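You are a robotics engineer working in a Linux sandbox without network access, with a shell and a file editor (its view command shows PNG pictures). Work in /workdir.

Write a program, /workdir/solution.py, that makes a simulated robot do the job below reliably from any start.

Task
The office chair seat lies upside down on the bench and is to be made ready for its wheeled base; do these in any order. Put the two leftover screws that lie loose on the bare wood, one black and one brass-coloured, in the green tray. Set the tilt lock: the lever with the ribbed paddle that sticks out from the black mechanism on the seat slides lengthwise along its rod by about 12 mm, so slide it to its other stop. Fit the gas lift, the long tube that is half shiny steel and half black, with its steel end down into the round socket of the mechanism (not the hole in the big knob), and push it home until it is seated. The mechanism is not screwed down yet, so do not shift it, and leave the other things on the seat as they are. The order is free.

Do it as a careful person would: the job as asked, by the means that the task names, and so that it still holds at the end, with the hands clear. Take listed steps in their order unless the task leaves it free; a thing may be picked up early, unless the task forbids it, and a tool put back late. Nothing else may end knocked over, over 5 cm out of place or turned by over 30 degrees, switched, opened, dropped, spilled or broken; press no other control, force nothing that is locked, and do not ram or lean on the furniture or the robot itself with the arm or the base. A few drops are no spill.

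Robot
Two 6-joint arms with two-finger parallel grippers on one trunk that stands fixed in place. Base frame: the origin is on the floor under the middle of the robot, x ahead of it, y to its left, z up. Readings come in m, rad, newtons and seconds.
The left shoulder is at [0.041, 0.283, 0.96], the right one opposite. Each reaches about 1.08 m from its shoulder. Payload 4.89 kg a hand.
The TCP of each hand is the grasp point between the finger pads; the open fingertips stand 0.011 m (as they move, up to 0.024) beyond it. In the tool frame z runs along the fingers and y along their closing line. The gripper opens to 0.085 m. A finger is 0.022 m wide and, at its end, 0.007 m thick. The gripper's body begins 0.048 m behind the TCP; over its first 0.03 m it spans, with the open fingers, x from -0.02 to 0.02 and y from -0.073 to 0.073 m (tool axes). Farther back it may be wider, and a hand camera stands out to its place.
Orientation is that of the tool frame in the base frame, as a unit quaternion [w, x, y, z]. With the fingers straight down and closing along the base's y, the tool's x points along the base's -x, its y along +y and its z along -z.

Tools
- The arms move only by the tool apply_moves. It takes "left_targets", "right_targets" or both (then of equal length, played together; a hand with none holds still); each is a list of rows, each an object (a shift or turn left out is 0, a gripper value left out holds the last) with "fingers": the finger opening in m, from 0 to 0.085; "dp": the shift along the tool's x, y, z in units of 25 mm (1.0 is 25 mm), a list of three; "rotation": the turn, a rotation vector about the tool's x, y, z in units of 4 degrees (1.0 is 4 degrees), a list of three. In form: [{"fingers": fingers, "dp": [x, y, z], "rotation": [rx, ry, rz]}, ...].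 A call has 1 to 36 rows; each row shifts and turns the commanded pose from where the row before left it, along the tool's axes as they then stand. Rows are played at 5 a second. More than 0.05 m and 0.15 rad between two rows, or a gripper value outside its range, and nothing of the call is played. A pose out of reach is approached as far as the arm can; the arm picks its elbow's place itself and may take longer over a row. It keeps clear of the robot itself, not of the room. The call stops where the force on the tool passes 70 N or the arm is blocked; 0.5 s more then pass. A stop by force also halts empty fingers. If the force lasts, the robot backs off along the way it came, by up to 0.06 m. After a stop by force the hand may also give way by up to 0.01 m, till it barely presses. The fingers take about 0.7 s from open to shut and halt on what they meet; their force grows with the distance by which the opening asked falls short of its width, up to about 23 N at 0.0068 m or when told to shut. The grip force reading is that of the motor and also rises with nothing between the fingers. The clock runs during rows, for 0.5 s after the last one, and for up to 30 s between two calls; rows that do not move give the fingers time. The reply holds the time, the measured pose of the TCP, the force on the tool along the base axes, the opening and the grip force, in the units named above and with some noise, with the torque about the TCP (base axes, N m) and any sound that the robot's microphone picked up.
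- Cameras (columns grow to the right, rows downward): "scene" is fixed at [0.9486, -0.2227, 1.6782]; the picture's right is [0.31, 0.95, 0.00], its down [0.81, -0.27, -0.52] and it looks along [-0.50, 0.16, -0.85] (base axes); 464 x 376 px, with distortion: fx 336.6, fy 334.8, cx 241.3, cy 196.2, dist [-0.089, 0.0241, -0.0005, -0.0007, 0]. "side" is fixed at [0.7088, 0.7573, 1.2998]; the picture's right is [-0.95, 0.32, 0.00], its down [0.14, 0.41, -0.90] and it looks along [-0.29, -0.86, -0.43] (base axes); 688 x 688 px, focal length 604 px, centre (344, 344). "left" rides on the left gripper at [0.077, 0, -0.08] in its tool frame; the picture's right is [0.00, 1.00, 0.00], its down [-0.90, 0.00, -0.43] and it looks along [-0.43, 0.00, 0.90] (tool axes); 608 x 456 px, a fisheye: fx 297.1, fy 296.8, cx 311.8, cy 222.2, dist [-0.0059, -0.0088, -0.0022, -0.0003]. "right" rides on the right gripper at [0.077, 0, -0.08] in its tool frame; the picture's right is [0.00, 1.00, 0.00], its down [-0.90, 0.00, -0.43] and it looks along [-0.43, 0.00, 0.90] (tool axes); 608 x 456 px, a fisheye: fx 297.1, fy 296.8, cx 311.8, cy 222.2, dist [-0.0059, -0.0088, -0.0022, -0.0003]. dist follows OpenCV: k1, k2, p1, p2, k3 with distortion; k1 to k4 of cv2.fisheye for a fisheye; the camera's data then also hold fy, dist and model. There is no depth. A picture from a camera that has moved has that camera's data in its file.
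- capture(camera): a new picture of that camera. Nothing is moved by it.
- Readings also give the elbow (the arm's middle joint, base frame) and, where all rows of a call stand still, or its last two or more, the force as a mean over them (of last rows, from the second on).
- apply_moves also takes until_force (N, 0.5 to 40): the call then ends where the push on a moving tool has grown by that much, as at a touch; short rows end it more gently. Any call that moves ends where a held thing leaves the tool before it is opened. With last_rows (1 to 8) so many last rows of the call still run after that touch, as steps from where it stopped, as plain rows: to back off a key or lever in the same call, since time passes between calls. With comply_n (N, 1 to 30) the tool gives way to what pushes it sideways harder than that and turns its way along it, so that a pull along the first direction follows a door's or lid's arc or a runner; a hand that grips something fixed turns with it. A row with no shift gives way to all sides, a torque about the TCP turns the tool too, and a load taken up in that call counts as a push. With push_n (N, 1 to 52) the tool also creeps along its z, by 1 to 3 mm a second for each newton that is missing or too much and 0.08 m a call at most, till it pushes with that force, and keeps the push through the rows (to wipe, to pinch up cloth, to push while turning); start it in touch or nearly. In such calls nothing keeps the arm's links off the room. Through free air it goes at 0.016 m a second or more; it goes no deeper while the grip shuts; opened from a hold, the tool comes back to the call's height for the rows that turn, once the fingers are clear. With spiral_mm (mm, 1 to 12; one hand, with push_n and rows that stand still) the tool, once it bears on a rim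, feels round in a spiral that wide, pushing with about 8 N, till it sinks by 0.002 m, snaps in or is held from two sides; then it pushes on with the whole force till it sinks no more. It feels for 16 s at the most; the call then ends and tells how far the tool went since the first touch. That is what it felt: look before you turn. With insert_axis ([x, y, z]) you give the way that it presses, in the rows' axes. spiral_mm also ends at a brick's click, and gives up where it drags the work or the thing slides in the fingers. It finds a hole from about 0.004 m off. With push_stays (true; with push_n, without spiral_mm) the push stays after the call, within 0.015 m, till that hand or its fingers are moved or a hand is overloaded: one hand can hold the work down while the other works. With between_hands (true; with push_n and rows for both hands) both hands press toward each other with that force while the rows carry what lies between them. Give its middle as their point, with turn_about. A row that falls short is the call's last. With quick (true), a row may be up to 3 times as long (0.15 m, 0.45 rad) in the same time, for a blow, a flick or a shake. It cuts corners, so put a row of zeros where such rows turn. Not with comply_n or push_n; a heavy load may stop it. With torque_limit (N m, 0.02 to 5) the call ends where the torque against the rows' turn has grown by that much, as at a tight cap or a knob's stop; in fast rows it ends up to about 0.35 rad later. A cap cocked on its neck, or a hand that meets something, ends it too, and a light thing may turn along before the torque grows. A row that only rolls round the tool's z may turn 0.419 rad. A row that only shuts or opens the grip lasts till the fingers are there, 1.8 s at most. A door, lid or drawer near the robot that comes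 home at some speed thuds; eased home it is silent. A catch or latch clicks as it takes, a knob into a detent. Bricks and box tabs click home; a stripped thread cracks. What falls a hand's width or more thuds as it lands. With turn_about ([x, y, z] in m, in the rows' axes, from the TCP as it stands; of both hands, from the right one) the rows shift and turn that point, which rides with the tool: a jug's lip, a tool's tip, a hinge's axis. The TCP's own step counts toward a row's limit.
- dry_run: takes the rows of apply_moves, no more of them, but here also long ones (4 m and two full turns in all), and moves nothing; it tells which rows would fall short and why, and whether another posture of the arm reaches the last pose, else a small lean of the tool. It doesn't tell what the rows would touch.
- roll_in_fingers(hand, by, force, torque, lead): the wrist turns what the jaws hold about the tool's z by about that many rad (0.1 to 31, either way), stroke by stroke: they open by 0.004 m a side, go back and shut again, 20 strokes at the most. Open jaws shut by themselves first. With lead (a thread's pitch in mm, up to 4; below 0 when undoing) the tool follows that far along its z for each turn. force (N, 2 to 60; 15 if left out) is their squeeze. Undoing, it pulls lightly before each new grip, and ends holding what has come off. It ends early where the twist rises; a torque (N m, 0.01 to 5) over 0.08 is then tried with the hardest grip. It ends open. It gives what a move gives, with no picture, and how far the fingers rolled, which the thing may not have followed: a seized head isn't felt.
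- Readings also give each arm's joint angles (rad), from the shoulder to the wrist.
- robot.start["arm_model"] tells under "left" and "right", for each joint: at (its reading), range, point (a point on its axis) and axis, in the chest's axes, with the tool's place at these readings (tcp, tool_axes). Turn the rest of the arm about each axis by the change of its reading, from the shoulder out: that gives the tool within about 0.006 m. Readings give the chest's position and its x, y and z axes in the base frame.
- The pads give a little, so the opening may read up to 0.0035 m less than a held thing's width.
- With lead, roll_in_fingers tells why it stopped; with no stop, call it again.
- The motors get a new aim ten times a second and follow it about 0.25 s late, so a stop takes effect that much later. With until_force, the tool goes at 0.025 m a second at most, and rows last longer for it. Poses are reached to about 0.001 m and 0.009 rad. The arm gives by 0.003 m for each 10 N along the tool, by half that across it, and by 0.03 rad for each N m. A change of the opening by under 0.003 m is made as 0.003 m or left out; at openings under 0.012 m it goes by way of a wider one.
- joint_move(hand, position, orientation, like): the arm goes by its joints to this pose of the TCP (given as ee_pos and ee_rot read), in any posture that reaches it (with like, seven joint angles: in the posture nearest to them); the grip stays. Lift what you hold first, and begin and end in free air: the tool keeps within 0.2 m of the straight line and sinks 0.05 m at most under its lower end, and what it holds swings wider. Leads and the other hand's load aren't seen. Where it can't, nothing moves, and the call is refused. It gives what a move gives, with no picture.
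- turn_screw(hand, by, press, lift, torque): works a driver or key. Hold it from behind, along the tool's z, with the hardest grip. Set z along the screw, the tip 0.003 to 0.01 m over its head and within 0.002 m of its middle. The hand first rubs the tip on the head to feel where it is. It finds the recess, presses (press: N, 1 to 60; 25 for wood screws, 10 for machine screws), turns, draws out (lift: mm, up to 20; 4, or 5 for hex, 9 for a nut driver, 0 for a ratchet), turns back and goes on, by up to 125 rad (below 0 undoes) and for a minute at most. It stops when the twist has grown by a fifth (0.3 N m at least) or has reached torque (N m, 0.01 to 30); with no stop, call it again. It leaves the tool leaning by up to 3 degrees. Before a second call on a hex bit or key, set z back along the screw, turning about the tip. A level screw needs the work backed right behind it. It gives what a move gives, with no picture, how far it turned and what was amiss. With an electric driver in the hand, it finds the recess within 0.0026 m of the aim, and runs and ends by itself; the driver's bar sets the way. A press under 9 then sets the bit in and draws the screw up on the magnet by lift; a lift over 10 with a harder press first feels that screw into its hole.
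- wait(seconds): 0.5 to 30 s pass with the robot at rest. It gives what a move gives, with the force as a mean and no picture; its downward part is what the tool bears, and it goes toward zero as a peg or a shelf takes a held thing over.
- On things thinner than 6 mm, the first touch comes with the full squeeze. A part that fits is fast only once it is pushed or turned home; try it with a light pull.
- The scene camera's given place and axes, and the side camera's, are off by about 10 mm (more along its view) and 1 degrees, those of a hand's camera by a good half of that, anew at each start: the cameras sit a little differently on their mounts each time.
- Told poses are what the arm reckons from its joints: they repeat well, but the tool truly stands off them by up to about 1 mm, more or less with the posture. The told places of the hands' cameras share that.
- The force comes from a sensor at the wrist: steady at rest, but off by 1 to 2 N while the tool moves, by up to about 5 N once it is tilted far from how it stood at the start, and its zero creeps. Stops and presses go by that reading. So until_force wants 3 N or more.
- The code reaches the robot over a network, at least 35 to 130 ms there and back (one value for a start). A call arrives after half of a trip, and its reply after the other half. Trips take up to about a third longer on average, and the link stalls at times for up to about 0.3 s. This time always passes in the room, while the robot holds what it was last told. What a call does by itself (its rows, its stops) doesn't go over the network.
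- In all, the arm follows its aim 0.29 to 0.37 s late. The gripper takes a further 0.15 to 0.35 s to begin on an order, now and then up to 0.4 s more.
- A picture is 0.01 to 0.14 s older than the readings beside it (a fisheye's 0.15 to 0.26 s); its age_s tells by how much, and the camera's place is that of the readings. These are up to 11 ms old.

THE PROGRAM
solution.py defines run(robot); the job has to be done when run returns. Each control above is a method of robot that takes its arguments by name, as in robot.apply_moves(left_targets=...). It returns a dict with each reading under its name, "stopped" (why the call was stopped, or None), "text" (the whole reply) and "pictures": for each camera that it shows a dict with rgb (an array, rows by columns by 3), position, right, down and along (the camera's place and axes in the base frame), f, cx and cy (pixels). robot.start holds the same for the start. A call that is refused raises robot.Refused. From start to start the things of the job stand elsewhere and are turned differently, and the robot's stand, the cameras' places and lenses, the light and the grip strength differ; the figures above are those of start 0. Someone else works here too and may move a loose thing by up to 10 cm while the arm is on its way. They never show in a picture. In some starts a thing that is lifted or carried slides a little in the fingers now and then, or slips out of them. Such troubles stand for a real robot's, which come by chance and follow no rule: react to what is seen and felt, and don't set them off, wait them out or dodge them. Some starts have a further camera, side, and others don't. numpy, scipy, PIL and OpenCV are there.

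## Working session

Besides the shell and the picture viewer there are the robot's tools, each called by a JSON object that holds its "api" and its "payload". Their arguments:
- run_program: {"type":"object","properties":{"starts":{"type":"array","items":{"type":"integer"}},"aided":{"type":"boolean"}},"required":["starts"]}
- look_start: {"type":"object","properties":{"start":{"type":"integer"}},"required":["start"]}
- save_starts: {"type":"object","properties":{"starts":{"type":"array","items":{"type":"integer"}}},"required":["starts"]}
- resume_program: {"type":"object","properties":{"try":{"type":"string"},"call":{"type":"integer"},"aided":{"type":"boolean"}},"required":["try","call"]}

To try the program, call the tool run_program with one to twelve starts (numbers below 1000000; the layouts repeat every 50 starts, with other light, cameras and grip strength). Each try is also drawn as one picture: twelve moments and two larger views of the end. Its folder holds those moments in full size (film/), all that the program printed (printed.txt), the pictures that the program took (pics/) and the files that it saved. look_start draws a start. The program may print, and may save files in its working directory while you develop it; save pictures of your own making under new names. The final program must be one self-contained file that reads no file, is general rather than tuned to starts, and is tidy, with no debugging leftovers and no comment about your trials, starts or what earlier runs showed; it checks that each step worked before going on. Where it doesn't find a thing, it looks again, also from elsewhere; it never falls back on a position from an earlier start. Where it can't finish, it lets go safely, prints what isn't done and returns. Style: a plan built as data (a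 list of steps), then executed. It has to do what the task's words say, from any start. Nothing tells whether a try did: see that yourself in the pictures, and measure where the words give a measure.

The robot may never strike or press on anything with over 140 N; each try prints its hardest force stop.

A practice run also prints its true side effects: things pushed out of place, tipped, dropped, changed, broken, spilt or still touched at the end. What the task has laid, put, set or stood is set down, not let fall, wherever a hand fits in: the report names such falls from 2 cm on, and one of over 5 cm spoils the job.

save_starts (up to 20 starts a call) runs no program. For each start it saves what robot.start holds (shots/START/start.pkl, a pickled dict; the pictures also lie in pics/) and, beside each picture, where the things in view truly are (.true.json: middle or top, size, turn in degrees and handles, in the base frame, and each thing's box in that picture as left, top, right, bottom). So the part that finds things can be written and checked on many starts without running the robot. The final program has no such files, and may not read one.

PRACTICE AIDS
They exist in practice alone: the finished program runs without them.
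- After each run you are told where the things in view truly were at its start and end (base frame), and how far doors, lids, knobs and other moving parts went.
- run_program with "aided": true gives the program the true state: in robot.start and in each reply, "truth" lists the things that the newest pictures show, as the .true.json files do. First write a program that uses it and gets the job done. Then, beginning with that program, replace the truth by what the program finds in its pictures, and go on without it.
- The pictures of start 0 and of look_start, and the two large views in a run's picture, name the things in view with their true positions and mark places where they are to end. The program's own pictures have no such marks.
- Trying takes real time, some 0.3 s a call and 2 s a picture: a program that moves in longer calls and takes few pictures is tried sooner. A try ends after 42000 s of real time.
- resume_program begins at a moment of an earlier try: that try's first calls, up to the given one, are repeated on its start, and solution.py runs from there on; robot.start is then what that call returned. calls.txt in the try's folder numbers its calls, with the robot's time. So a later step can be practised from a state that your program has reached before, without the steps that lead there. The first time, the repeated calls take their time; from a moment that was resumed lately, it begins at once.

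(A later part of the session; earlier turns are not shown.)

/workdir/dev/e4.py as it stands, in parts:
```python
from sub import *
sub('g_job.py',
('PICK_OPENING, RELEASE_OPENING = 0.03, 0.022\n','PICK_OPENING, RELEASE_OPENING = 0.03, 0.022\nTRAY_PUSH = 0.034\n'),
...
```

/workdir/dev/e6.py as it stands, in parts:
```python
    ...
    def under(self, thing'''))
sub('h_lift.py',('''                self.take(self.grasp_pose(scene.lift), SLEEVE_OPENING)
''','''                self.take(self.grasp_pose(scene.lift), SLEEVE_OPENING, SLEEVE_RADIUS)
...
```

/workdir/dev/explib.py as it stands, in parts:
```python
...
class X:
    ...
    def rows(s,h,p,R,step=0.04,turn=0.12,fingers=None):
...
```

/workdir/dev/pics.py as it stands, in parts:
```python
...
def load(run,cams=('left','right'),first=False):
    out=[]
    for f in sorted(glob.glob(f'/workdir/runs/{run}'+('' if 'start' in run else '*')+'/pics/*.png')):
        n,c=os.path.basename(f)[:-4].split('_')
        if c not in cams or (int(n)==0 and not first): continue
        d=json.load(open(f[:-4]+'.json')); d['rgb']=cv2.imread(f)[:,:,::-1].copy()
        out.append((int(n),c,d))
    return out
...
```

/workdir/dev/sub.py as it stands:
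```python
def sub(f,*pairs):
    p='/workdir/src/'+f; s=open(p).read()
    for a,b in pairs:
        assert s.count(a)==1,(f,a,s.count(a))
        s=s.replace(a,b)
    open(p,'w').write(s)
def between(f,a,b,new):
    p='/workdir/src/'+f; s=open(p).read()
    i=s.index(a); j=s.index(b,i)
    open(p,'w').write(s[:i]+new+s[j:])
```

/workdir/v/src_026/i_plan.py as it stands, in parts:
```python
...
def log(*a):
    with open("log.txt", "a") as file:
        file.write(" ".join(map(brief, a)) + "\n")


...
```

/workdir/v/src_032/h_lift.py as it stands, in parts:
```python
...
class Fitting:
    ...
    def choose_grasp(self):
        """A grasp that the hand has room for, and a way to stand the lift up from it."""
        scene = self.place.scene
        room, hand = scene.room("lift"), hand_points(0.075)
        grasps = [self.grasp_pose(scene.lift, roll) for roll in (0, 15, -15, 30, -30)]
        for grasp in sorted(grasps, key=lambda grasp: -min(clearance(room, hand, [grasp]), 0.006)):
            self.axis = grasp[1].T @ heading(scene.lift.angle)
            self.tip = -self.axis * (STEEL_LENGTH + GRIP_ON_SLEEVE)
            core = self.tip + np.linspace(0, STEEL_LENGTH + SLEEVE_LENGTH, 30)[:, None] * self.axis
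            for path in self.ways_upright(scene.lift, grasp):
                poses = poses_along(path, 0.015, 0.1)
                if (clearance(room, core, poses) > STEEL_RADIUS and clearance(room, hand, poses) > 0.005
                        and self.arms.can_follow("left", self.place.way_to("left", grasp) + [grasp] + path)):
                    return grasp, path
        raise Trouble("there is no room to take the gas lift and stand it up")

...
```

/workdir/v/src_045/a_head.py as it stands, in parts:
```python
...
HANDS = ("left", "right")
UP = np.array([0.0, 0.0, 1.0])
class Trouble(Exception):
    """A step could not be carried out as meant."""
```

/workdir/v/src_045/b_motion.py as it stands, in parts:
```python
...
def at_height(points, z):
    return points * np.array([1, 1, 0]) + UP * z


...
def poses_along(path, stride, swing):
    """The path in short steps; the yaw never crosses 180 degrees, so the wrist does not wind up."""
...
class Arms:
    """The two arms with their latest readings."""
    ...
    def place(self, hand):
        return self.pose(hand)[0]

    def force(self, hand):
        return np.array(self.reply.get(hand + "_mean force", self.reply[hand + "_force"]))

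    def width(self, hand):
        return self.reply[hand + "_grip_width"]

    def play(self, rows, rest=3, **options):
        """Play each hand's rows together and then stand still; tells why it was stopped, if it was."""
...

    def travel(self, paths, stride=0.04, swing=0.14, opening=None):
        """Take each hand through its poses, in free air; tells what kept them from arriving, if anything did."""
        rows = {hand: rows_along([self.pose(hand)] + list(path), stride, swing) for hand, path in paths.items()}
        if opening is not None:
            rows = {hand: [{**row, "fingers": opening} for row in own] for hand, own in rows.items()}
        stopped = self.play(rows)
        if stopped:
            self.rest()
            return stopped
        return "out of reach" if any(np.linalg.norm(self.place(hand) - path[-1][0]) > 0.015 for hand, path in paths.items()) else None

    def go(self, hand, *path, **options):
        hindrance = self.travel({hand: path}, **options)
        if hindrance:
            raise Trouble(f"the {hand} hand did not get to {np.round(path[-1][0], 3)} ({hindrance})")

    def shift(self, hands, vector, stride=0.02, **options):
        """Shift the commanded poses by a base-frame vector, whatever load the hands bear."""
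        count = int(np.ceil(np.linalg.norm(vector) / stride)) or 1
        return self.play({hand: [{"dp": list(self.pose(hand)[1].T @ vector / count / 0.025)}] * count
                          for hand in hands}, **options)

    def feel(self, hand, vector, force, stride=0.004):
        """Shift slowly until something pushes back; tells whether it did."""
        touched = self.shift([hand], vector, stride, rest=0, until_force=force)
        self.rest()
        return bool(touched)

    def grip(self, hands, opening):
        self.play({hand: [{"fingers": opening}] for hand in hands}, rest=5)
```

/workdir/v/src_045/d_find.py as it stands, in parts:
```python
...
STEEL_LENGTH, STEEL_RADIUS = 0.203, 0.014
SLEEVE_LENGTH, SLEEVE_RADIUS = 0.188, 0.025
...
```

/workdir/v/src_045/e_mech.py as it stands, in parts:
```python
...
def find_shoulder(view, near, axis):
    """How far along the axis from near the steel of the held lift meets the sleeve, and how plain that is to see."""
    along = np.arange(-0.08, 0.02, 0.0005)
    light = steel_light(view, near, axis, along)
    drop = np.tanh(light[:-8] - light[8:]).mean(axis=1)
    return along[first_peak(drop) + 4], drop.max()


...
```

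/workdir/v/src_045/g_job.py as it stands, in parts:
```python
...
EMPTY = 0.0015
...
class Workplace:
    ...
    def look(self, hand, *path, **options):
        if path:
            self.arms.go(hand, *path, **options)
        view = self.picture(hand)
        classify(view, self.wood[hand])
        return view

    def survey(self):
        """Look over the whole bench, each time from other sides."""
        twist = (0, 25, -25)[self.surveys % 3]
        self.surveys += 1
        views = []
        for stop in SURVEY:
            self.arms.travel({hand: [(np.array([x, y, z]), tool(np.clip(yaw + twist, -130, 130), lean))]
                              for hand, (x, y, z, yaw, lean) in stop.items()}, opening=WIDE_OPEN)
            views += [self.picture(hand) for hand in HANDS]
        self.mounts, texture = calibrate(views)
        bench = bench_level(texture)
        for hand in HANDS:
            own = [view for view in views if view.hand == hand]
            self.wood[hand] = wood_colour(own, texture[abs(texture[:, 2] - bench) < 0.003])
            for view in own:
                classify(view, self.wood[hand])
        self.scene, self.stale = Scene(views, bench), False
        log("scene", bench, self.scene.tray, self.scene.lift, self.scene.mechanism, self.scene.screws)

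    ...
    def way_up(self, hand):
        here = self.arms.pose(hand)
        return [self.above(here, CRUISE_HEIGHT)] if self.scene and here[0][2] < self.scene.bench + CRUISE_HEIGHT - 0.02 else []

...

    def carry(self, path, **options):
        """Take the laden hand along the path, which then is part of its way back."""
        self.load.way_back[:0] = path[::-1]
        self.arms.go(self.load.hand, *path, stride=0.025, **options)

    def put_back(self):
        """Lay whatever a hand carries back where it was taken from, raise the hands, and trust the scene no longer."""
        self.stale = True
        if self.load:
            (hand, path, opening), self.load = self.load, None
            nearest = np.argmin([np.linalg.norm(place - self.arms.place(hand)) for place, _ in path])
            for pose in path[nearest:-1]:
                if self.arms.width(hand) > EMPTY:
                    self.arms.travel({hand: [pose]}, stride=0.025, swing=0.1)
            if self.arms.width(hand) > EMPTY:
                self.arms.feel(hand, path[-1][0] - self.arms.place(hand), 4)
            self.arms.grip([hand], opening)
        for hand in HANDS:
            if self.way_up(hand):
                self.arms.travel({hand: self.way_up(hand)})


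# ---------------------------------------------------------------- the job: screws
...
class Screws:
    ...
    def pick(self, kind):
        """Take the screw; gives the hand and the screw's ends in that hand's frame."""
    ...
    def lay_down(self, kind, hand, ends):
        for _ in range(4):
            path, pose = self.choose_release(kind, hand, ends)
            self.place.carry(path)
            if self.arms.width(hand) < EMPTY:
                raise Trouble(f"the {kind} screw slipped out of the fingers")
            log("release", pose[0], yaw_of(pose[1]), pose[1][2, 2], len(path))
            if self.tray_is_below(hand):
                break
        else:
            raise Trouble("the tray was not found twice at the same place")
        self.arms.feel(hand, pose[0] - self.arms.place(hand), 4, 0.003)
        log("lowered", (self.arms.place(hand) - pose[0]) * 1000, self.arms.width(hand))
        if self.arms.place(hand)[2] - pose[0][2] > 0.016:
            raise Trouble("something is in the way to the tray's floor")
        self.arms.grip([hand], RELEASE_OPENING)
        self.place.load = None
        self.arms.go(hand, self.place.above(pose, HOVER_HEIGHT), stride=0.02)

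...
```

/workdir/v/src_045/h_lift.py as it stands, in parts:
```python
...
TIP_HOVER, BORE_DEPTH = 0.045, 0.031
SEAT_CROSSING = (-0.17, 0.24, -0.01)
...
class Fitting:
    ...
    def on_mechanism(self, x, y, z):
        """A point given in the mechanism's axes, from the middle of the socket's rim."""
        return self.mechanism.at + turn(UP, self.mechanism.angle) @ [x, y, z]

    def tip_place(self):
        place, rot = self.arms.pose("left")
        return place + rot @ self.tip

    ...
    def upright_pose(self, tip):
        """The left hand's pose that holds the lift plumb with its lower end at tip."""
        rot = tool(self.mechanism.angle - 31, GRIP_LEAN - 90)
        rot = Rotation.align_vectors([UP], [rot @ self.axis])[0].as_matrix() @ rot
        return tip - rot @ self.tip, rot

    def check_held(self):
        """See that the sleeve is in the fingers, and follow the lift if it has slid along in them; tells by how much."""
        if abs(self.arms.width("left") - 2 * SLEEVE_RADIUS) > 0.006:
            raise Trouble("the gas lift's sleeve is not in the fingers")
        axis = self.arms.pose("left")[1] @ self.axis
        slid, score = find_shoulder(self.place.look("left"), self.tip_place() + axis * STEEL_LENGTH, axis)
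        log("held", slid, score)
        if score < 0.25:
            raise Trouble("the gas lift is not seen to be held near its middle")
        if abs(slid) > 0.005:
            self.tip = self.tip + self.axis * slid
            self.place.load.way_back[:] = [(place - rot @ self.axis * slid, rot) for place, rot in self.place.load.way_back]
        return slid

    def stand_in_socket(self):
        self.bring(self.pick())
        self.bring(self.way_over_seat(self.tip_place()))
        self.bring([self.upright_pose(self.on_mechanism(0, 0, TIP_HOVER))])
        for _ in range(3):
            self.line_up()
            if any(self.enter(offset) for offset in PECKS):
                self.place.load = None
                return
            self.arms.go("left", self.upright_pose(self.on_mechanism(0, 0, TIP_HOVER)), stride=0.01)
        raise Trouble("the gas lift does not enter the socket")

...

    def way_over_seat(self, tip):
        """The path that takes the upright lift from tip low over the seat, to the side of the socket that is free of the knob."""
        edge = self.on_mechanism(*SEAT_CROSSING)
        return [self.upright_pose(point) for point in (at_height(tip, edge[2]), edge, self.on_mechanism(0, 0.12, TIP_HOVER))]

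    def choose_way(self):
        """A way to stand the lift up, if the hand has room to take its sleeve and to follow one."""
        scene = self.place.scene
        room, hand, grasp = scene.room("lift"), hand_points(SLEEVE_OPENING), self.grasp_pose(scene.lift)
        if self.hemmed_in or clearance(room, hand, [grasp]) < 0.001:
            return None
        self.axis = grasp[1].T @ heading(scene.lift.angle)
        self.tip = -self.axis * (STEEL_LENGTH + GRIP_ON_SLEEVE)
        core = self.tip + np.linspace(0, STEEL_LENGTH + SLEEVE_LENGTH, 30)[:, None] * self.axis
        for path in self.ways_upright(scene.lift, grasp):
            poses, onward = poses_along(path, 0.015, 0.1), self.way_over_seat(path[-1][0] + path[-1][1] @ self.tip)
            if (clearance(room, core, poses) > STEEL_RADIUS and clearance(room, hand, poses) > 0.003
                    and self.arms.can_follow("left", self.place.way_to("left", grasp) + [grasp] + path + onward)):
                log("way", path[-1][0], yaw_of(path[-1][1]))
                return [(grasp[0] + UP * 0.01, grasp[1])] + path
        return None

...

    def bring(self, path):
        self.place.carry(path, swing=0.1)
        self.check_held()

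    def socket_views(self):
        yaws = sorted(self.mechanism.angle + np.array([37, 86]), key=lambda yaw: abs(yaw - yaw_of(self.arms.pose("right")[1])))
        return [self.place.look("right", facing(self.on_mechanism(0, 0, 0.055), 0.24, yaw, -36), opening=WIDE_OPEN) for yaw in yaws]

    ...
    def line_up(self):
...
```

```bash
cd /workdir && cat runs/045_start3339/log.txt | cut -c1-260 | sed -n 1,140p; ls runs/045_start3339 runs/045_start3339/pics | head -100
```

```text
== put the black screw in the tray
scene 0.7493 ([0.418 -0.1595 0.7743] 165.8 0.8858) ([0.541 0.266 0.7743] 0.8 0.7644) ([0.82 -0.053 0.8773] -4 0.921) {black:([0.415 -0.035 0.7543] 18 False 0.7829) brass:([0.5965 0.211 0.7753] 0 True 0.8377)}
close black right 18 0 ([0.4149 -0.0337 0.7543] 18 False 0.8757) [-0.1 1.3 0]
stopped: stopped in row 8 (right hand): the force on the tool changed by as much as was asked; the commanded pose now lies on the row's line, as far along as the tool got 61.2 [0.4497 0.5197 1.08] [0.4134 -0.0345 0.7728] 0.0851 0.0299
touch [-1.55 -0.15 -1.763] [0.36 -0.89 0.3]
gripped 0.0055 [-1.35 -0.35 -0.463] [0.28 -0.77 0.35]
release [0.3972 -0.1549 0.7802] 15 -1 4
tray ([0.416 -0.1605 0.7743] 165 0.4872) [-2 -1 0]
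lowered [0.2498 0.0277 0.2229] 0.0055
in tray black ([0.417 -0.1605 0.7743] 165.8 0.9279) ([0.3991 -0.1539 0.7563] 18 False 0.8671)
== put the brass screw in the tray
close brass left 90 15 ([0.5964 0.2109 0.7753] 0 True 0.9006) [-0.1 -0.1 0]
gripped 0.0115 [-0.25 -0.6169 0.2158] [-0.05 -0.53 0.51]
release [0.4363 -0.1757 0.7908] 90 -0.9659 4
tray ([0.419 -0.16 0.7743] 165.8 0.9085) [2 0.5 0]
lowered [0.1191 2.166 2.699] 0.0115
in tray brass ([0.419 -0.1615 0.7743] 165.8 0.9007) ([0.4382 -0.1724 0.7563] 90 False 0.8768)
== stand the gas lift in the socket
way [0.498 0.2654 0.9993] 0.8
lift close ([0.5405 0.2665 0.7743] -8.882e-16 0.6705) [-0.5 0.5 0] [0.563 0.2663 0.7743]
taken 0.0504
held -0.0025 0.4669
held -0.0025 0.8533
heard: thud
held -0.035 0.1297
TROUBLE Trouble the gas lift is not seen to be held near its middle
stopped: stopped in row 7 (left hand): the force on the tool passed its limit at 88 N (the readings are from after the stop); the commanded pose is now the measured one 168.1 [0.7404 0.1299 1.161] [0.4507 -0.5206 1.078] 0.0467 0.0851
stopped: stopped in row 8 (left hand): the force on the tool passed its limit at 76 N (the readings are from after the stop); the commanded pose is now the measured one 171.4 [0.6169 0.1965 1.161] [0.4502 -0.5202 1.079] 0.0471 0.0851
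stopped: stopped in row 4 (left hand): the force on the tool passed its limit at 100 N (the readings are from after the stop); the commanded pose is now the measured one 174 [0.5746 0.2154 1.146] [0.4507 -0.5208 1.078] 0.0467 0.0851
stopped: stopped in row 5 (left hand): the force on the tool passed its limit at 98 N (the readings are from after the stop); the commanded pose is now the measured one 176.7 [0.555 0.2267 1.137] [0.4508 -0.521 1.078] 0.0467 0.0851
stopped: stopped in row 4 (left hand): the force on the tool passed its limit at 100 N (the readings are from after the stop); the commanded pose is now the measured one 179.4 [0.5458 0.2329 1.133] [0.4502 -0.521 1.079] 0.0467 0.0851
stopped: stopped in row 4 (left hand): the force on the tool passed its limit at 88 N (the readings are from after the stop); the commanded pose is now the measured one 182 [0.5392 0.2388 1.126] [0.4506 -0.5208 1.079] 0.0513 0.0851
stopped: stopped in row 6 (left hand): the held thing left the tool; the commanded pose is now the measured one 185.1 [0.5458 0.245 1.042] [0.4506 -0.5205 1.079] 0.0028 0.0851
== stand the gas lift in the socket
heard: thud, thud
scene 0.75 ([0.418 -0.161 0.775] 165.8 0.8536) ([0.651 0.2786 0.775] 147.6 0.7299) ([0.82 -0.053 0.878] -4 0.9291) {black:None brass:None}
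way [0.6366 0.2877 1] -35
lift close ([0.6489 0.2789 0.775] 147.4 0.5507) [-2.079 0.2306 0] [0.6324 0.2904 0.775]
taken 0.0504
held 0.0015 0.4956
heard: thud
stopped: stopped in row 8 (left hand): the held thing left the tool; the commanded pose is now the measured one 256.8 [0.629 0.3452 0.8631] [0.452 -0.5193 1.081] 0 0.0851
TROUBLE Trouble the left hand did not get to [0.637 0.288 1.   ] (stopped in row 8 (left hand): the held thing left the tool; the commanded pose is now the measured one)
== stand the gas lift in the socket
scene 0.7493 ([0.418 -0.1595 0.7743] 165 0.8506) ([0.6414 0.3161 0.7743] 139.2 0.7583) ([0.82 -0.053 0.8773] -5 0.9297) {black:None brass:None}
way [0.7118 0.2553 0.9993] -36
lift close ([0.6408 0.3162 0.7743] 139.2 0.6091) [-0.6215 0.1733 0] [0.6248 0.3304 0.7743]
taken 0.0504
held 0.001 0.5794
held 0.0055 0.7453
held -0.0015 0.7094
held -0.0015 0.7275
held -0.0015 0.7107
tube [0.6263 -2.463 -0.9999] [0.0025 0.0158 0.9999] 0.4861 (([-1.8 -1 0] 0.8253) ([-1 -2 0] 0.7967))
socket [0.8193 -0.0533 0.8773] tip [0.8202 -0.0566 0.9216]
miss [-0.0772 -0.0786 -3.602]
stopped: stopped in row 20 (left hand): the force on the tool changed by as much as was asked; the commanded pose now lies on the row's line, as far along as the tool got 366.1 [0.819 -0.0531 1.067] [0.8041 -0.1527 1.028] 0.0504 0.0851
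held 6.939e-17 0.7137
entered [0 0 0] [0.7772 0.2786 -30.9] -9
== push the gas lift home
press 0.003 -1.14 0.03099
press 0.001256 3.01 0.03189
heard: snap
steel 0.0271 [-3.22 -0.2 0.84] [3.11 0.68 4.11]
press -0.001916 1.79 0.03099
press -0.000716 -0.47 0.03099
press -0.003 -10.21 0.03099
press -0.001796 -16.27 0.0309
press 0.000628 -14.75 0.0309
pulled -14.75 0.0309
press 0.003 -8.76 0.0309
press 0.003 0.43 0.0309
== slide the tilt lock
lever ([0.8137 -0.2559 0.8655] 83.48 0.4375) [1.607 -6.004 0.7001]
press 0.003 7.08 0.0309
press 0.003 12.6 0.03098
press 0.00096 14.19 0.03108
rod 0.008 [0.2806 -0.1087 0.8146] [1.89 -0.49 0.54]
slide 0.1 3 [-0.28 -2.96 1.81] [3.44 0.05 14.82]
slide 0.3 5.7 [1.19 -5.86 1.78] [3.29 0.27 14.84]
slide 1.7 6.4 [0.15 -6.45 1.76] [3.29 0.29 14.77]
slide 1.9 5.5 [0.27 -5.52 1.75] [3.26 0.27 14.74]
slide 4.2 3.4 [1.74 -3.59 1.33] [3.11 0.19 14.79]
slide 5.5 3.5 [-0.64 -3.5 1.39] [3.28 0.15 14.67]
slide 6 3.6 [-0.26 -3.63 1.3] [3.23 0.18 14.64]
slide 7.4 3.5 [-0.52 -3.5 1.51] [3.18 0.17 14.62]
slide 8.7 3.5 [-0.75 -3.48 1.39] [3.22 0.23 14.55]
slide 9.7 3.3 [0.25 -3.35 1.28] [3.15 0.23 14.59]
heard: click
slide 11.9 -0.4 [0.75 0.3 2.22] [3.15 -0.09 14.52]
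slide 12 -0.2 [1.61 0.11 2.61] [3.3 -0.12 13.84]
slide 12.2 2.6 [0.27 -2.68 2.95] [3.48 0 13.38]
slide 12.2 5.5 [-1.32 -5.44 3.18] [3.53 0.18 13.31]
slide 12.2 8.1 [-2.81 -7.86 3.42] [3.58 0.35 13.23]
press -0.003 7.96 0.03147
press -0.003 2.65 0.03148
press -0.00106 1.4 0.03148
lever ([0.814 -0.2436 0.8652] 83.04 0.3219) [1.924 6.374 0.4537]
== let go of the gas lift
press -0.000704 -0.06 0.03149
standing [0.0064 0.0015 1] 0.4745
== take the right hand away
== take the left hand away
runs/045_start3339:
calls.txt
film
film.png
log.txt
pics
printed.txt
solution.py

runs/045_start3339/pics:
000_left.json
000_left.png
000_right.json
000_right.png
000_scene.json
000_scene.png
000_side.json
000_side.png
002_left.json
002_left.png
003_right.json
003_right.png
006_left.json
006_left.png
007_right.json
007_right.png
009_left.json
009_left.png
010_right.json
010_right.png
013_left.json
013_left.png
014_right.json
014_right.png
017_left.json
017_left.png
018_right.json
018_right.png
020_left.json
020_left.png
021_right.json
021_right.png
024_left.json
024_left.png
025_right.json
025_right.png
027_left.json
027_left.png
028_right.json
028_right.png
033_right.json
033_right.png
047_right.json
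047_right.png
055_right.json
055_right.png
057_right.json
057_right.png
062_left.json
062_left.png
073_left.json
073_left.png
082_left.json
082_left.png
084_left.json
084_left.png
094_left.json
094_left.png
101_left.json
101_left.png
104_left.json
104_left.png
106_left.json
106_left.png
127_left.json
127_left.png
128_right.json
128_right.png
130_left.json
130_left.png
131_right.json
131_right.png
134_left.json
134_left.png
135_right.json
135_right.png
137_left.json
137_left.png
138_right.json
138_right.png
140_left.json
140_left.png
141_right.json
141_right.png
144_left.json
144_left.png
145_right.json
145_right.png
147_left.json
147_left.png
```

```bash
cd /workdir && sed -n 90,126p runs/045_start3339/calls.txt | cut -c1-260; dev/py dev/pics.py 045_start3339 101 104 106; cat dev/pics.py; grep -n "def find_shoulder" -A32 src/*.py
```

```text
90 169.4 s apply_moves
91 171.4 s apply_moves
92 172.7 s apply_moves
93 174.0 s apply_moves
94 175.3 s apply_moves
95 176.7 s apply_moves
96 178.1 s apply_moves
97 179.4 s apply_moves
98 180.7 s apply_moves
99 182.0 s apply_moves
100 183.4 s apply_moves
101 185.1 s apply_moves
102 186.4 s apply_moves
103 189.2 s apply_moves
104 193.1 s apply_moves
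105 193.1 s capture
106 193.2 s capture
107 196.9 s apply_moves
108 197.0 s capture
109 197.0 s capture
110 201.3 s apply_moves
111 201.4 s capture
112 201.5 s capture
113 205.4 s apply_moves
114 205.4 s capture
115 205.5 s capture
116 210.6 s apply_moves
117 210.7 s capture
118 210.7 s capture
119 214.5 s apply_moves
120 214.5 s capture
121 214.6 s capture
122 217.3 s apply_moves
123 217.3 s capture
124 217.4 s capture
125 221.5 s apply_moves
126 221.6 s capture
import glob,json,os,cv2,numpy as np
def load(run,cams=('left','right'),first=False):
    out=[]
    for f in sorted(glob.glob(f'/workdir/runs/{run}'+('' if 'start' in run else '*')+'/pics/*.png')):
        n,c=os.path.basename(f)[:-4].split('_')
        if c not in cams or (int(n)==0 and not first): continue
        d=json.load(open(f[:-4]+'.json')); d['rgb']=cv2.imread(f)[:,:,::-1].copy()
        out.append((int(n),c,d))
    return out
def sheet(ims,path,k=4,size=None,labels=None):
    ims=[np.ascontiguousarray(i if i.ndim==3 else np.dstack([i]*3)) for i in ims]
    size=size or ims[0].shape[1::-1]
    ims=[cv2.resize(i.astype(np.uint8),size,interpolation=cv2.INTER_AREA if i.shape[1]>size[0] else cv2.INTER_CUBIC) for i in ims]
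    for j,i in enumerate(ims): cv2.putText(i,str(labels[j] if labels else j),(4,16),0,0.5,(255,255,0),1)
    while len(ims)%k: ims.append(ims[0]*0)
    cv2.imwrite(path,np.vstack([np.hstack(ims[i:i+k]) for i in range(0,len(ims),k)])[:,:,::-1])
def truth(s):
    N={}
    for f in glob.glob(f'/workdir/shots/{s%50}/pics/*.true.json'):
        for t in json.load(open(f))['things']: N.setdefault(t['name'],t)
    blk=np.array(N['extra long blackened cross-head screw']['centre']); d=blk-[0.415,-0.035,0.754]
    return dict(black=blk,brass=np.array(N['brass-coloured cross-head screw']['centre']),tray=np.array(N['green parts tray']['centre']),tray_yaw=N['green parts tray']['yaw'],off=d,socket=d+[0.8203,-0.0537,0.8777],knob=d+[0.74,-0.047,0.954],shoulder=d+[0.542,0.266,0.775])
if __name__=='__main__':
    import sys
    P=load(sys.argv[1],('left','right','side','scene'))
    if len(sys.argv)>2: P=[p for p in P if str(p[0]) in sys.argv[2:]]
    sheet([p[2]['rgb'] for p in P],'/workdir/v/a.png',4 if len(P)>6 else 3 if len(P)>4 else 2,(456,342) if len(P)>6 else (608,456),[f'{p[0]} {p[1]}' for p in P])
src/e_mech.py:105:def find_shoulder(view, near, axis):
src/e_mech.py-106-    """How far along the axis from near the steel of the held lift meets the sleeve, and how plain that is to see."""
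src/e_mech.py-107-    along = np.arange(-0.08, 0.02, 0.0005)
src/e_mech.py-108-    light = steel_light(view, near, axis, along)
src/e_mech.py-109-    drop = np.tanh(light[:-8] - light[8:]).mean(axis=1)
src/e_mech.py-110-    return along[first_peak(drop) + 4], drop.max()
src/e_mech.py-111-
src/e_mech.py-112-
src/e_mech.py-113-def find_tube(views, tip):
src/e_mech.py-114-    """The lower end and the axis of the steel tube that hangs about upright with that end near tip."""
src/e_mech.py-115-    axis = UP
src/e_mech.py-116-    for reach, most_slope in ((0.06, 0.2), (0.035, 0.08), (0.022, 0.014)):
src/e_mech.py-117-        sightings = [sight_rod(view, tip, axis, [(0.025, 0.14, STEEL_RADIUS)], reach, most_slope) for view in views]
src/e_mech.py-118-        across = np.linalg.pinv([sighting.side for sighting in sightings] + [axis])[:, :-1]
src/e_mech.py-119-        tip = tip + across @ [sighting.offset for sighting in sightings]
src/e_mech.py-120-        axis = unit(axis + across @ [sighting.slope for sighting in sightings])
src/e_mech.py-121-    along = np.arange(-0.04, 0.04, 0.0005)
src/e_mech.py-122-    drop = 0
src/e_mech.py-123-    for view in views:
src/e_mech.py-124-        light = steel_light(view, tip, axis, along)
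src/e_mech.py-125-        drop += np.tanh(light[8:] - light[:-8]).mean(axis=1)
src/e_mech.py-126-    return tip + axis * along[-4 - 1 - first_peak(drop[::-1])], axis, min(sighting.score for sighting in sightings)
src/e_mech.py-127-
src/e_mech.py-128-
src/e_mech.py-129-def find_lever(view, mechanism):
src/e_mech.py-130-    """Where the paddle's hub begins on the rod, and the rod's direction toward the mechanism."""
src/e_mech.py-131-    axis = heading(mechanism.angle + 90)
src/e_mech.py-132-    origin = mechanism.at + turn(UP, mechanism.angle) @ HUB_HALFWAY
src/e_mech.py-133-    sighting = sight_rod(view, origin, axis, [(-0.028, -0.012, HUB_RADIUS), (0.015, 0.08, ROD_RADIUS)], 0.035, 0.14)
src/e_mech.py-134-    origin, axis = origin + sighting.offset * sighting.side, unit(axis + sighting.slope * sighting.side)
src/e_mech.py-135-    along = np.arange(-0.017, 0.017, 0.0004)
src/e_mech.py-136-    marks = edge_strip(view, origin, axis, along, HUB_RADIUS)[2].mean(axis=1)
src/e_mech.py-137-    weight = np.maximum(marks - 0.7 * marks.max(), 0)
```

View /workdir/v/a.png

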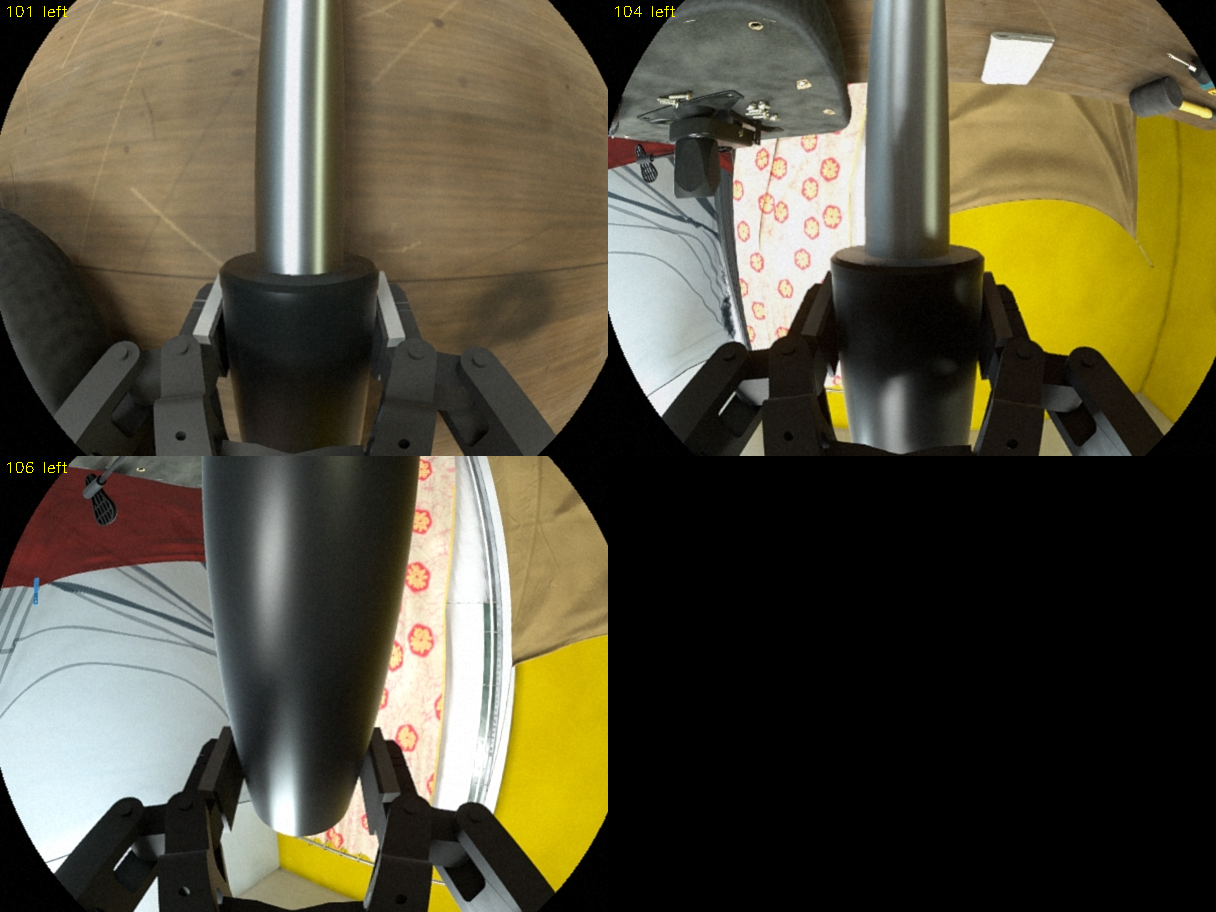

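```bash
cd /workdir; cat dev/stage.py; ls dev/st*.py; cat dev/st5.py 2>/dev/null | head -40; cat dev/sub.py; grep -n "STEEL_LENGTH\b.*=\|SLEEVE_LENGTH.*=" src/d_find.py src/e_mech.py src/c_camera.py | head; cat dev/build.py
```

```text
"""dev/stage.py: solution.py = dev build + staged mishaps (throwaway), chosen by the tray-independent start pose"""
import subprocess,sys
subprocess.run(['python3','/workdir/dev/build.py'])
s=open('/workdir/solution.py').read()
s+=open(sys.argv[1]).read()
open('/workdir/solution.py','w').write(s)
dev/st1.py
dev/st2.py
dev/st3.py
dev/stage.py
def sub(f,*pairs):
    p='/workdir/src/'+f; s=open(p).read()
    for a,b in pairs:
        assert s.count(a)==1,(f,a,s.count(a))
        s=s.replace(a,b)
    open(p,'w').write(s)
def between(f,a,b,new):
    p='/workdir/src/'+f; s=open(p).read()
    i=s.index(a); j=s.index(b,i)
    open(p,'w').write(s[:i]+new+s[j:])
src/d_find.py:4:STEEL_LENGTH, STEEL_RADIUS = 0.203, 0.014
src/d_find.py:5:SLEEVE_LENGTH, SLEEVE_RADIUS = 0.188, 0.025
"""dev/build.py [final]: src/*.py -> solution.py (dev version with log(), or the stripped final one)"""
import glob,re,sys,ast
s=''.join(open(f).read() for f in sorted(glob.glob('/workdir/src/*.py')))
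if 'final' in sys.argv:
    s=re.sub(r'^ *log\(.*\)\n','',s,flags=re.M)
    assert not re.search(r'(?<![.\w])log\(',s)
else:
    s+=open('/workdir/dev/logdefs.txt').read()
ast.parse(s)
open('/workdir/solution.py','w').write(s)
print(len(s.splitlines()),'lines')
```

```bash
cd /workdir && cat src/f_scene.py; grep -h "heard: thud" -B1 -A2 runs/0[2-4]*/log.txt | cut -c1-200 | head -120
```

```text
# ---------------------------------------------------------------- the bench and its free room

WORKSPACE = np.array([0.1, -0.5]), np.array([1.1, 0.52])
IN_REACH = WORKSPACE[0], np.array([1.1, 0.8])
CELL = 0.004
SEAT_HEIGHT, CLUTTER_HEIGHT = 0.095, 0.04
BEAM_FRONT, BEAM_TOP = 0.18, 0.88


def around(point, reach):
    return point - reach, point + reach


def filled_hull(mask):
    hull = np.zeros(mask.shape, np.uint8)
    if mask.any():
        cv2.fillConvexPoly(hull, cv2.convexHull(cv2.findNonZero(mask.astype(np.uint8))), 1)
    return hull > 0


def largest_patch(mask):
    labels, _ = ndimage.label(mask)
    return mask & (labels == np.bincount(labels[mask], minlength=1).argmax())


class Scene:
    """Where everything is, as a set of views from all around shows it; what they do not show is None."""

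    def __init__(self, views, bench):
        self.bench = bench
        self.cells = grid(*IN_REACH, bench, CELL)
        self.tray = self.if_sure(find_tray(views, WORKSPACE, bench), 0.35)
        self.lift = self.if_sure(find_lift(views, IN_REACH, bench), 0.52)
        self.mechanism = self.if_sure(find_mechanism(views, WORKSPACE, bench), 0.74)
        self.seat = self.find_seat(views)
        self.bare, self.clutter = self.find_floor(views)
        region = self.cells[self.bare].min(axis=0)[:2], np.minimum(self.cells[self.bare].max(axis=0)[:2], WORKSPACE[1])
        self.screws = {kind: self.if_sure(find_screw(views, region, bench, kind, 0.0015, self.is_bare, self.tray), 0.38)
                       for kind in SCREW_LENGTH}

    @staticmethod
    def if_sure(thing, score):
        return thing if thing.score > score else None

    def find_seat(self, views):
        """The cells under the seat: at its widest levels, nearly all views show dull cloth there."""
        solid = np.zeros(self.cells.shape[:2], bool)
        for level in (0.055, 0.07):
            samples = [view.sample(self.cells + UP * level, view.dull) for view in views]
            solid |= sum(dull * seen for dull, seen in samples) > 0.7 * sum(seen for _, seen in samples)
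        core = largest_patch(ndimage.binary_opening(solid & (self.cells[..., 0] > BEAM_FRONT + 0.08), iterations=4))
        return filled_hull(ndimage.binary_dilation(core, iterations=12, mask=solid))

    def find_floor(self, views):
        """The cells of bare wood, and those under other things; beside a bulky thing, two views that show wood are enough."""
        wood = largest_patch(ndimage.binary_opening(fuse(views, self.cells, "wood")[0] > 0.7, iterations=3))
        top, bulky = filled_hull(wood), self.seat | self.under(self.lift, LIFT_SHAPE, 0.004)
        glimpsed = np.sort([np.multiply(*view.sample(self.cells, view.wood)) for view in views], axis=0)[-2] > 0.7
        by_tray, by_bulky = self.under(self.tray, TRAY_SHAPE, 0.028), ndimage.binary_dilation(bulky, iterations=9)
        wood = ndimage.binary_closing(wood | (by_tray | by_bulky & glimpsed) & ndimage.binary_erosion(top, iterations=4), iterations=3)
        return (ndimage.binary_erosion(wood & ~bulky, iterations=2) & ~self.under(self.tray, TRAY_SHAPE),
                ndimage.binary_opening(top & ~(wood | bulky | by_tray), iterations=2))

    def under(self, thing, shape, margin=0.0):
        return beside(self.cells, shape, thing.at, thing.angle) < margin if thing else np.zeros(self.cells.shape[:2], bool)

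    def index(self, points):
        return np.moveaxis((points - self.cells[0, 0]) / CELL, -1, 0)

    def is_bare(self, points):
        return ndimage.map_coordinates(self.bare, self.index(points)[:2], order=0)

    def room(self, without):
        """A function that tells how far points are from all that stands on the bench, except the named thing."""
        parts = [(self.seat, SEAT_HEIGHT), (self.clutter, CLUTTER_HEIGHT), (self.cells[..., 0] < BEAM_FRONT, BEAM_TOP - self.bench),
                 (self.under(self.mechanism, [(-KNOB_TO_SOCKET - KNOB_RADIUS, 0.03, KNOB_RADIUS)]), KNOB_HEIGHT)]
        if without != "tray":
            parts.append((self.under(self.tray, TRAY_SHAPE, 0.003) & ~self.under(self.tray, TRAY_SHAPE, -0.006), TRAY_HEIGHT))
        if without != "lift":
            parts += [(self.under(self.lift, [box]), SLEEVE_RADIUS + box[2]) for box in LIFT_SHAPE]
        for kind, screw in self.screws.items():
            if screw and kind != without:
                half, height = (0.006, SCREW_LENGTH[kind]) if screw.upright else (SCREW_LENGTH[kind] / 2, 0.012)
                parts.append((self.under(screw, [(-half, half, 0.006)]), height))
        heights = np.max([mask * height for mask, height in parts], axis=0)
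        distance = ndimage.distance_transform_edt(heights[..., None] <= np.arange(0, 0.25, CELL)) * CELL - CELL / 2
        return lambda points: ndimage.map_coordinates(distance, self.index(points), order=1, mode="nearest")


def hand_points(opening):
    """Points on a gripper with its camera and wrist, in the tool frame."""
    camera = block([0.03, 0.1], [-0.02, 0.02], [-0.135, -0.068])
    plug = block([-0.065, -0.03], [-0.02, 0.02], [-0.15, -0.09])
    wrist = block([-0.04, 0.04], [-0.04, 0.04], [-0.2, -0.11])
    return np.unique(np.vstack([outline(part) for part in gripper_parts(opening) + [camera, plug, wrist]]).round(4), axis=0)


def clearance(room, points, poses):
    return room(np.vstack([place + points @ rot.T for place, rot in poses])).min()


def lowest(points, rot):
    return (points @ rot[2]).min()


def carry_path(room, points, start, end, floor):
    """A low way from above start to above end that keeps the points clear, if there is one."""
    detours = [0 * UP] + [0.07 * heading(angle) for angle in range(0, 360, 45)]
    for height in (TRAY_HEIGHT + 0.012, 0.065, SEAT_HEIGHT + 0.035):
        z = floor + height - min(lowest(points, start[1]), lowest(points, end[1]))
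        first, last = (at_height(start[0], z), start[1]), (at_height(end[0], z), end[1])
        wanted = min(0.008, clearance(room, points, [first, last]) - 0.001)
        paths = [[first, (first[0] + a, first[1]), (last[0] + b, last[1]), last] for a in detours for b in detours]
        paths.sort(key=lambda path: np.linalg.norm(np.diff([place for place, _ in path], axis=0), axis=1).sum())
        for path in paths:
            if clearance(room, points, poses_along(path, 0.015, 0.15)) > wanted:
                return path
    return None


lift close 0 ([0.591 0.265 0.776] -8.882e-16 0.5877) [0.5 0.5 0]
heard: thud
stopped: stopped in row 7 (left hand): the held thing left the tool; the commanded pose is now the measured one 142.8 [0.6118 0.2652 0.8761] [0.4506 -0.5194 1.08] 0 0.0851
TROUBLE Trouble the left hand did not get to [0.612 0.265 0.876] (stopped in row 7 (left hand): the held thing left the tool; the commanded pose is now the measured one)
--
balance 0.004447 [-0.09 -0.05 0.02] [-0.02 -0.09 0.03] [0.11 0.68 -9.17] 0.0505
heard: thud
stopped: stopped in row 24 (left hand): the held thing left the tool; the commanded pose is now the measured one 215.4 [0.7417 0.2657 1.149] [0.4506 -0.52 1.078] 0.0251 0.0851
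heard: thud, thud
TROUBLE Trouble the left hand did not get to [0.741 0.265 1.149] (stopped in row 24 (left hand): the held thing left the tool; the commanded pose is now the measured one)
== stand the gas lift in the socket
--
held 0.0005 0.5251
heard: thud
stopped: stopped in row 8 (left hand): the held thing left the tool; the commanded pose is now the measured one 233.8 [0.7416 0.2052 0.8728] [0.4487 -0.5204 1.08] 0 0.0853
TROUBLE Trouble the left hand did not get to [0.791 0.217 0.999] (stopped in row 8 (left hand): the held thing left the tool; the commanded pose is now the measured one)
--
stopped: stopped in row 26 (left hand): the held thing left the tool; the commanded pose is now the measured one 382.2 [0.79 0.2234 1] [0.4495 -0.5207 1.079] 0.0265 0.0853
heard: thud, thud, thud
TROUBLE Trouble the left hand did not get to [0.791 0.223 1.   ] (stopped in row 26 (left hand): the held thing left the tool; the commanded pose is now the measured one)
== stand the gas lift in the socket
--
stopped: stopped in row 20 (left hand): the held thing left the tool; the commanded pose is now the measured one 211.6 [0.4454 0.212 0.9994] [0.4506 -0.5189 1.08] 0.04 0.0851
heard: thud, thud
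TROUBLE Trouble the left hand did not get to [0.447 0.212 1.   ] (stopped in row 20 (left hand): the held thing left the tool; the commanded pose is now the measured one)
heard: thud
== stand the gas lift in the socket
scene 0.7503 ([0.283 -0.285 0.7753] 81.6 0.634) ([0.615 0.2047 0.7753] 7.6 0.737) ([0.8695 -0.104 0.8783] -4 0.992) {black:None brass:None}
--
press 0.001124 -0.9 0.03299
heard: thud
standing [0.0045 0.0029 1] 0.4971
== take the right hand away
== take the left hand away
heard: thud, thud
--
held -0.0025 0.8533
heard: thud
held -0.035 0.1297
TROUBLE Trouble the gas lift is not seen to be held near its middle
--
== stand the gas lift in the socket
heard: thud, thud
scene 0.75 ([0.418 -0.161 0.775] 165.8 0.8536) ([0.651 0.2786 0.775] 147.6 0.7299) ([0.82 -0.053 0.878] -4 0.9291) {black:None brass:None}
way [0.6366 0.2877 1] -35
--
held 0.0015 0.4956
heard: thud
stopped: stopped in row 8 (left hand): the held thing left the tool; the commanded pose is now the measured one 256.8 [0.629 0.3452 0.8631] [0.452 -0.5193 1.081] 0 0.0851
TROUBLE Trouble the left hand did not get to [0.637 0.288 1.   ] (stopped in row 8 (left hand): the held thing left the tool; the commanded pose is now the measured one)
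```

```bash
cd /workdir && cat > /tmp/e1.py <<'EOF'
import sys; sys.path.insert(0,'/workdir/dev')
from sub import *
sub('b_motion.py',
 ('def travel(self, paths, stride=0.04, swing=0.14, opening=None):','def travel(self, paths, stride=0.04, swing=0.14, opening=None, **options):'),
 ('        stopped = self.play(rows)\n','        stopped = self.play(rows, **options)\n'))
between('g_job.py','    def carry(self, path, **options):','        for hand in HANDS:\n            if self.way_up(hand):','''    def carry(self, path, **options):
        """Take the laden hand along the path, which then is part of its way back; tells what kept it from arriving."""
        self.load.way_back[:0] = path[::-1]
        return self.arms.travel({self.load.hand: path}, stride=0.025, **options)

    def way_back(self):
        """The poses from where the laden hand is to where it took its load."""
        hand, path, _ = self.load
        return path[np.argmin([np.linalg.norm(place - self.arms.place(hand)) for place, _ in path]):]

    def put_back(self):
        """Lay whatever a hand carries back where it was taken from, raise the hands, and trust the scene no longer."""
        self.stale = True
        if self.load:
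            path, (hand, _, opening), self.load = self.way_back(), self.load, None
            for pose in path[:-1]:
                if self.arms.width(hand) > EMPTY:
                    self.arms.travel({hand: [pose]}, stride=0.025, swing=0.1, until_force=15)
            if self.arms.width(hand) > EMPTY:
                self.arms.feel(hand, path[-1][0] - self.arms.place(hand), 12, 0.002)
            self.arms.grip([hand], opening)
''')
sub('g_job.py',
 ('''            self.place.carry(path)
            if self.arms.width(hand) < EMPTY:
                raise Trouble(f"the {kind} screw slipped out of the fingers")
''','''            hindrance = self.place.carry(path)
            if self.arms.width(hand) < EMPTY:
                raise Trouble(f"the {kind} screw slipped out of the fingers")
            if hindrance:
                raise Trouble(f"the {kind} screw did not get to the tray ({hindrance})")
'''))
between('h_lift.py','    def check_held(self):','        for _ in range(3):\n            self.line_up()','''    def follow(self, slid):
        """Allow for the lift having slid that far along its axis in the fingers."""
        self.tip = self.tip + self.axis * slid
        self.place.load.way_back[:] = [(place - rot @ self.axis * slid, rot) for place, rot in self.place.load.way_back]

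    def check_held(self):
        """See that the sleeve is in the fingers, and follow the lift if it has slid along in them; tells by how much."""
        if abs(self.arms.width("left") - 2 * SLEEVE_RADIUS) > 0.006:
            raise Trouble("the gas lift's sleeve is not in the fingers")
        axis = self.arms.pose("left")[1] @ self.axis
        slid, score = find_shoulder(self.place.look("left"), self.tip_place() + axis * STEEL_LENGTH, axis)
        log("held", slid, score)
        if score < 0.25:
            if axis[2] > 0.99:
                self.sound_bench()
            raise Trouble("the gas lift is not seen to be held near its middle")
        if abs(slid) > 0.005:
            self.follow(slid)
        return slid

    def sound_bench(self):
        """Take the upright lift high back to where it was stood up, and feel there how far it hangs out of the fingers."""
        spare = STEEL_LENGTH + SLEEVE_LENGTH + self.tip @ self.axis
        way = [self.arms.pose("left")] + self.place.way_back()
        self.arms.go("left", *[(place + UP * spare, rot) for place, rot in way if (rot @ self.axis)[2] > 0.99], stride=0.025, swing=0.1)
        if self.arms.feel("left", UP * (self.place.scene.bench - self.tip_place()[2] - 0.02), 4):
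            log("sounded", self.place.scene.bench - self.tip_place()[2])
            self.follow(self.place.scene.bench - self.tip_place()[2])

    def stand_in_socket(self):
        hindrance = self.place.carry(self.pick(), swing=0.1)
        self.check_held()
        if hindrance:
            raise Trouble(f"the gas lift did not come upright ({hindrance})")
        for point in self.way_over_seat(self.tip_place()) + [self.on_mechanism(0, 0, TIP_HOVER)]:
            self.bring(point)
''')
between('h_lift.py','    def way_over_seat(self, tip):','    def choose_way(self):','''    def way_over_seat(self, tip):
        """The points that take the lift's lower end from tip low over the seat, to the side of the socket that is free of the knob."""
        edge = self.on_mechanism(*SEAT_CROSSING)
        return [at_height(tip, edge[2]), edge, self.on_mechanism(0, 0.12, TIP_HOVER)]

''')
sub('h_lift.py',
 ('''            poses, onward = poses_along(path, 0.015, 0.1), self.way_over_seat(path[-1][0] + path[-1][1] @ self.tip)
''','''            poses = poses_along(path, 0.015, 0.1)
            onward = [self.upright_pose(point) for point in self.way_over_seat(path[-1][0] + path[-1][1] @ self.tip)]
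'''))
between('h_lift.py','    def bring(self, path):','    def socket_views(self):','''    def bring(self, point):
        """Take the upright lift's lower end to the point; where it slides down onto something, stop, raise it and go on."""
        for _ in range(3):
            hindrance = self.place.carry([self.upright_pose(point)], swing=0.1, until_force=6)
            slid = self.check_held()
            if not hindrance:
                return
            self.arms.shift(["left"], UP * (0.005 - slid))
        raise Trouble(f"the gas lift did not get to the socket ({hindrance})")

''')
EOF
python3 /tmp/e1.py && cat > dev/st4.py <<'EOF'


# staged: lift only; the fingers are loosened for a moment in a chosen guarded leg
_plan = make_plan
def make_plan(place):
    return _plan(place)[2:]
_play = Arms.play
_state = {"n": 0}
def _staged(self, rows, rest=3, **options):
    if options.get("until_force") == 6:
        _state["n"] += 1
        leg, at = _state["leg"]
        if _state["n"] == leg:
            own = [dict(r) for r in rows["left"]]
            k = min(int(len(own) * at), len(own) - 2)
            own[k]["fingers"] = 0.054
            own[k + 1]["fingers"] = 0.0
            log("STAGED loosening at row", k, "of", len(own), self.force("left"))
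            out = _play(self, {"left": own}, rest, **options)
            log("after", self.force("left"), self.width("left"))
            _play(self, {"left": [{"fingers": 0.0}]}, 5)
            log("regripped", self.force("left"), self.width("left"))
            return out
    return _play(self, rows, rest, **options)
Arms.play = _staged
_run = run
def run(robot):
    _state["leg"] = [(1, 0.3), (2, 0.2), (3, 0.6)][int(abs(robot.start["left_ee_pos"][0]) * 1e4) % 3]
    log("leg", _state["leg"])
    _run(robot)
EOF
python3 dev/stage.py dev/st4.py && cat dev/logdefs.txt; for s in 0 1 2 3 4 5 6; do dev/py - <<EOF
import pickle,os
p='/workdir/shots/$s/start.pkl'
if os.path.exists(p):
    d=pickle.load(open(p,'rb')); print($s,d['left_ee_pos'],int(abs(d['left_ee_pos'][0])*1e4)%3)
EOF
done
```

```text
1468 lines


def brief(x):
    if isinstance(x, dict):
        return "{" + " ".join(f"{k}:{brief(v)}" for k, v in x.items()) + "}"
    if isinstance(x, (tuple, list)):
        return "(" + " ".join(map(brief, x)) + ")"
    if isinstance(x, np.ndarray):
        return "[" + " ".join(f"{v:.4g}" if abs(v) > 1e-4 else "0" for v in x.ravel().round(4)) + "]"
    return f"{x:.4g}" if isinstance(x, (float, np.floating)) else str(x)


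def log(*a, only=False):
    if a:
        with open("log.txt", "a") as file:
            file.write(" ".join(map(brief, a)) + "\n")
0 [0.5687, 0.2126, 1.1079] 2
1 [0.5373, 0.16, 1.129] 0
2 [0.5162, 0.2188, 1.1396] 2
3 [0.6216, 0.2202, 1.0682] 0
4 [0.5218, 0.2053, 1.1498] 1
5 [0.5417, 0.144, 1.1112] 2
6 [0.5448, 0.2411, 1.0887] 2
```

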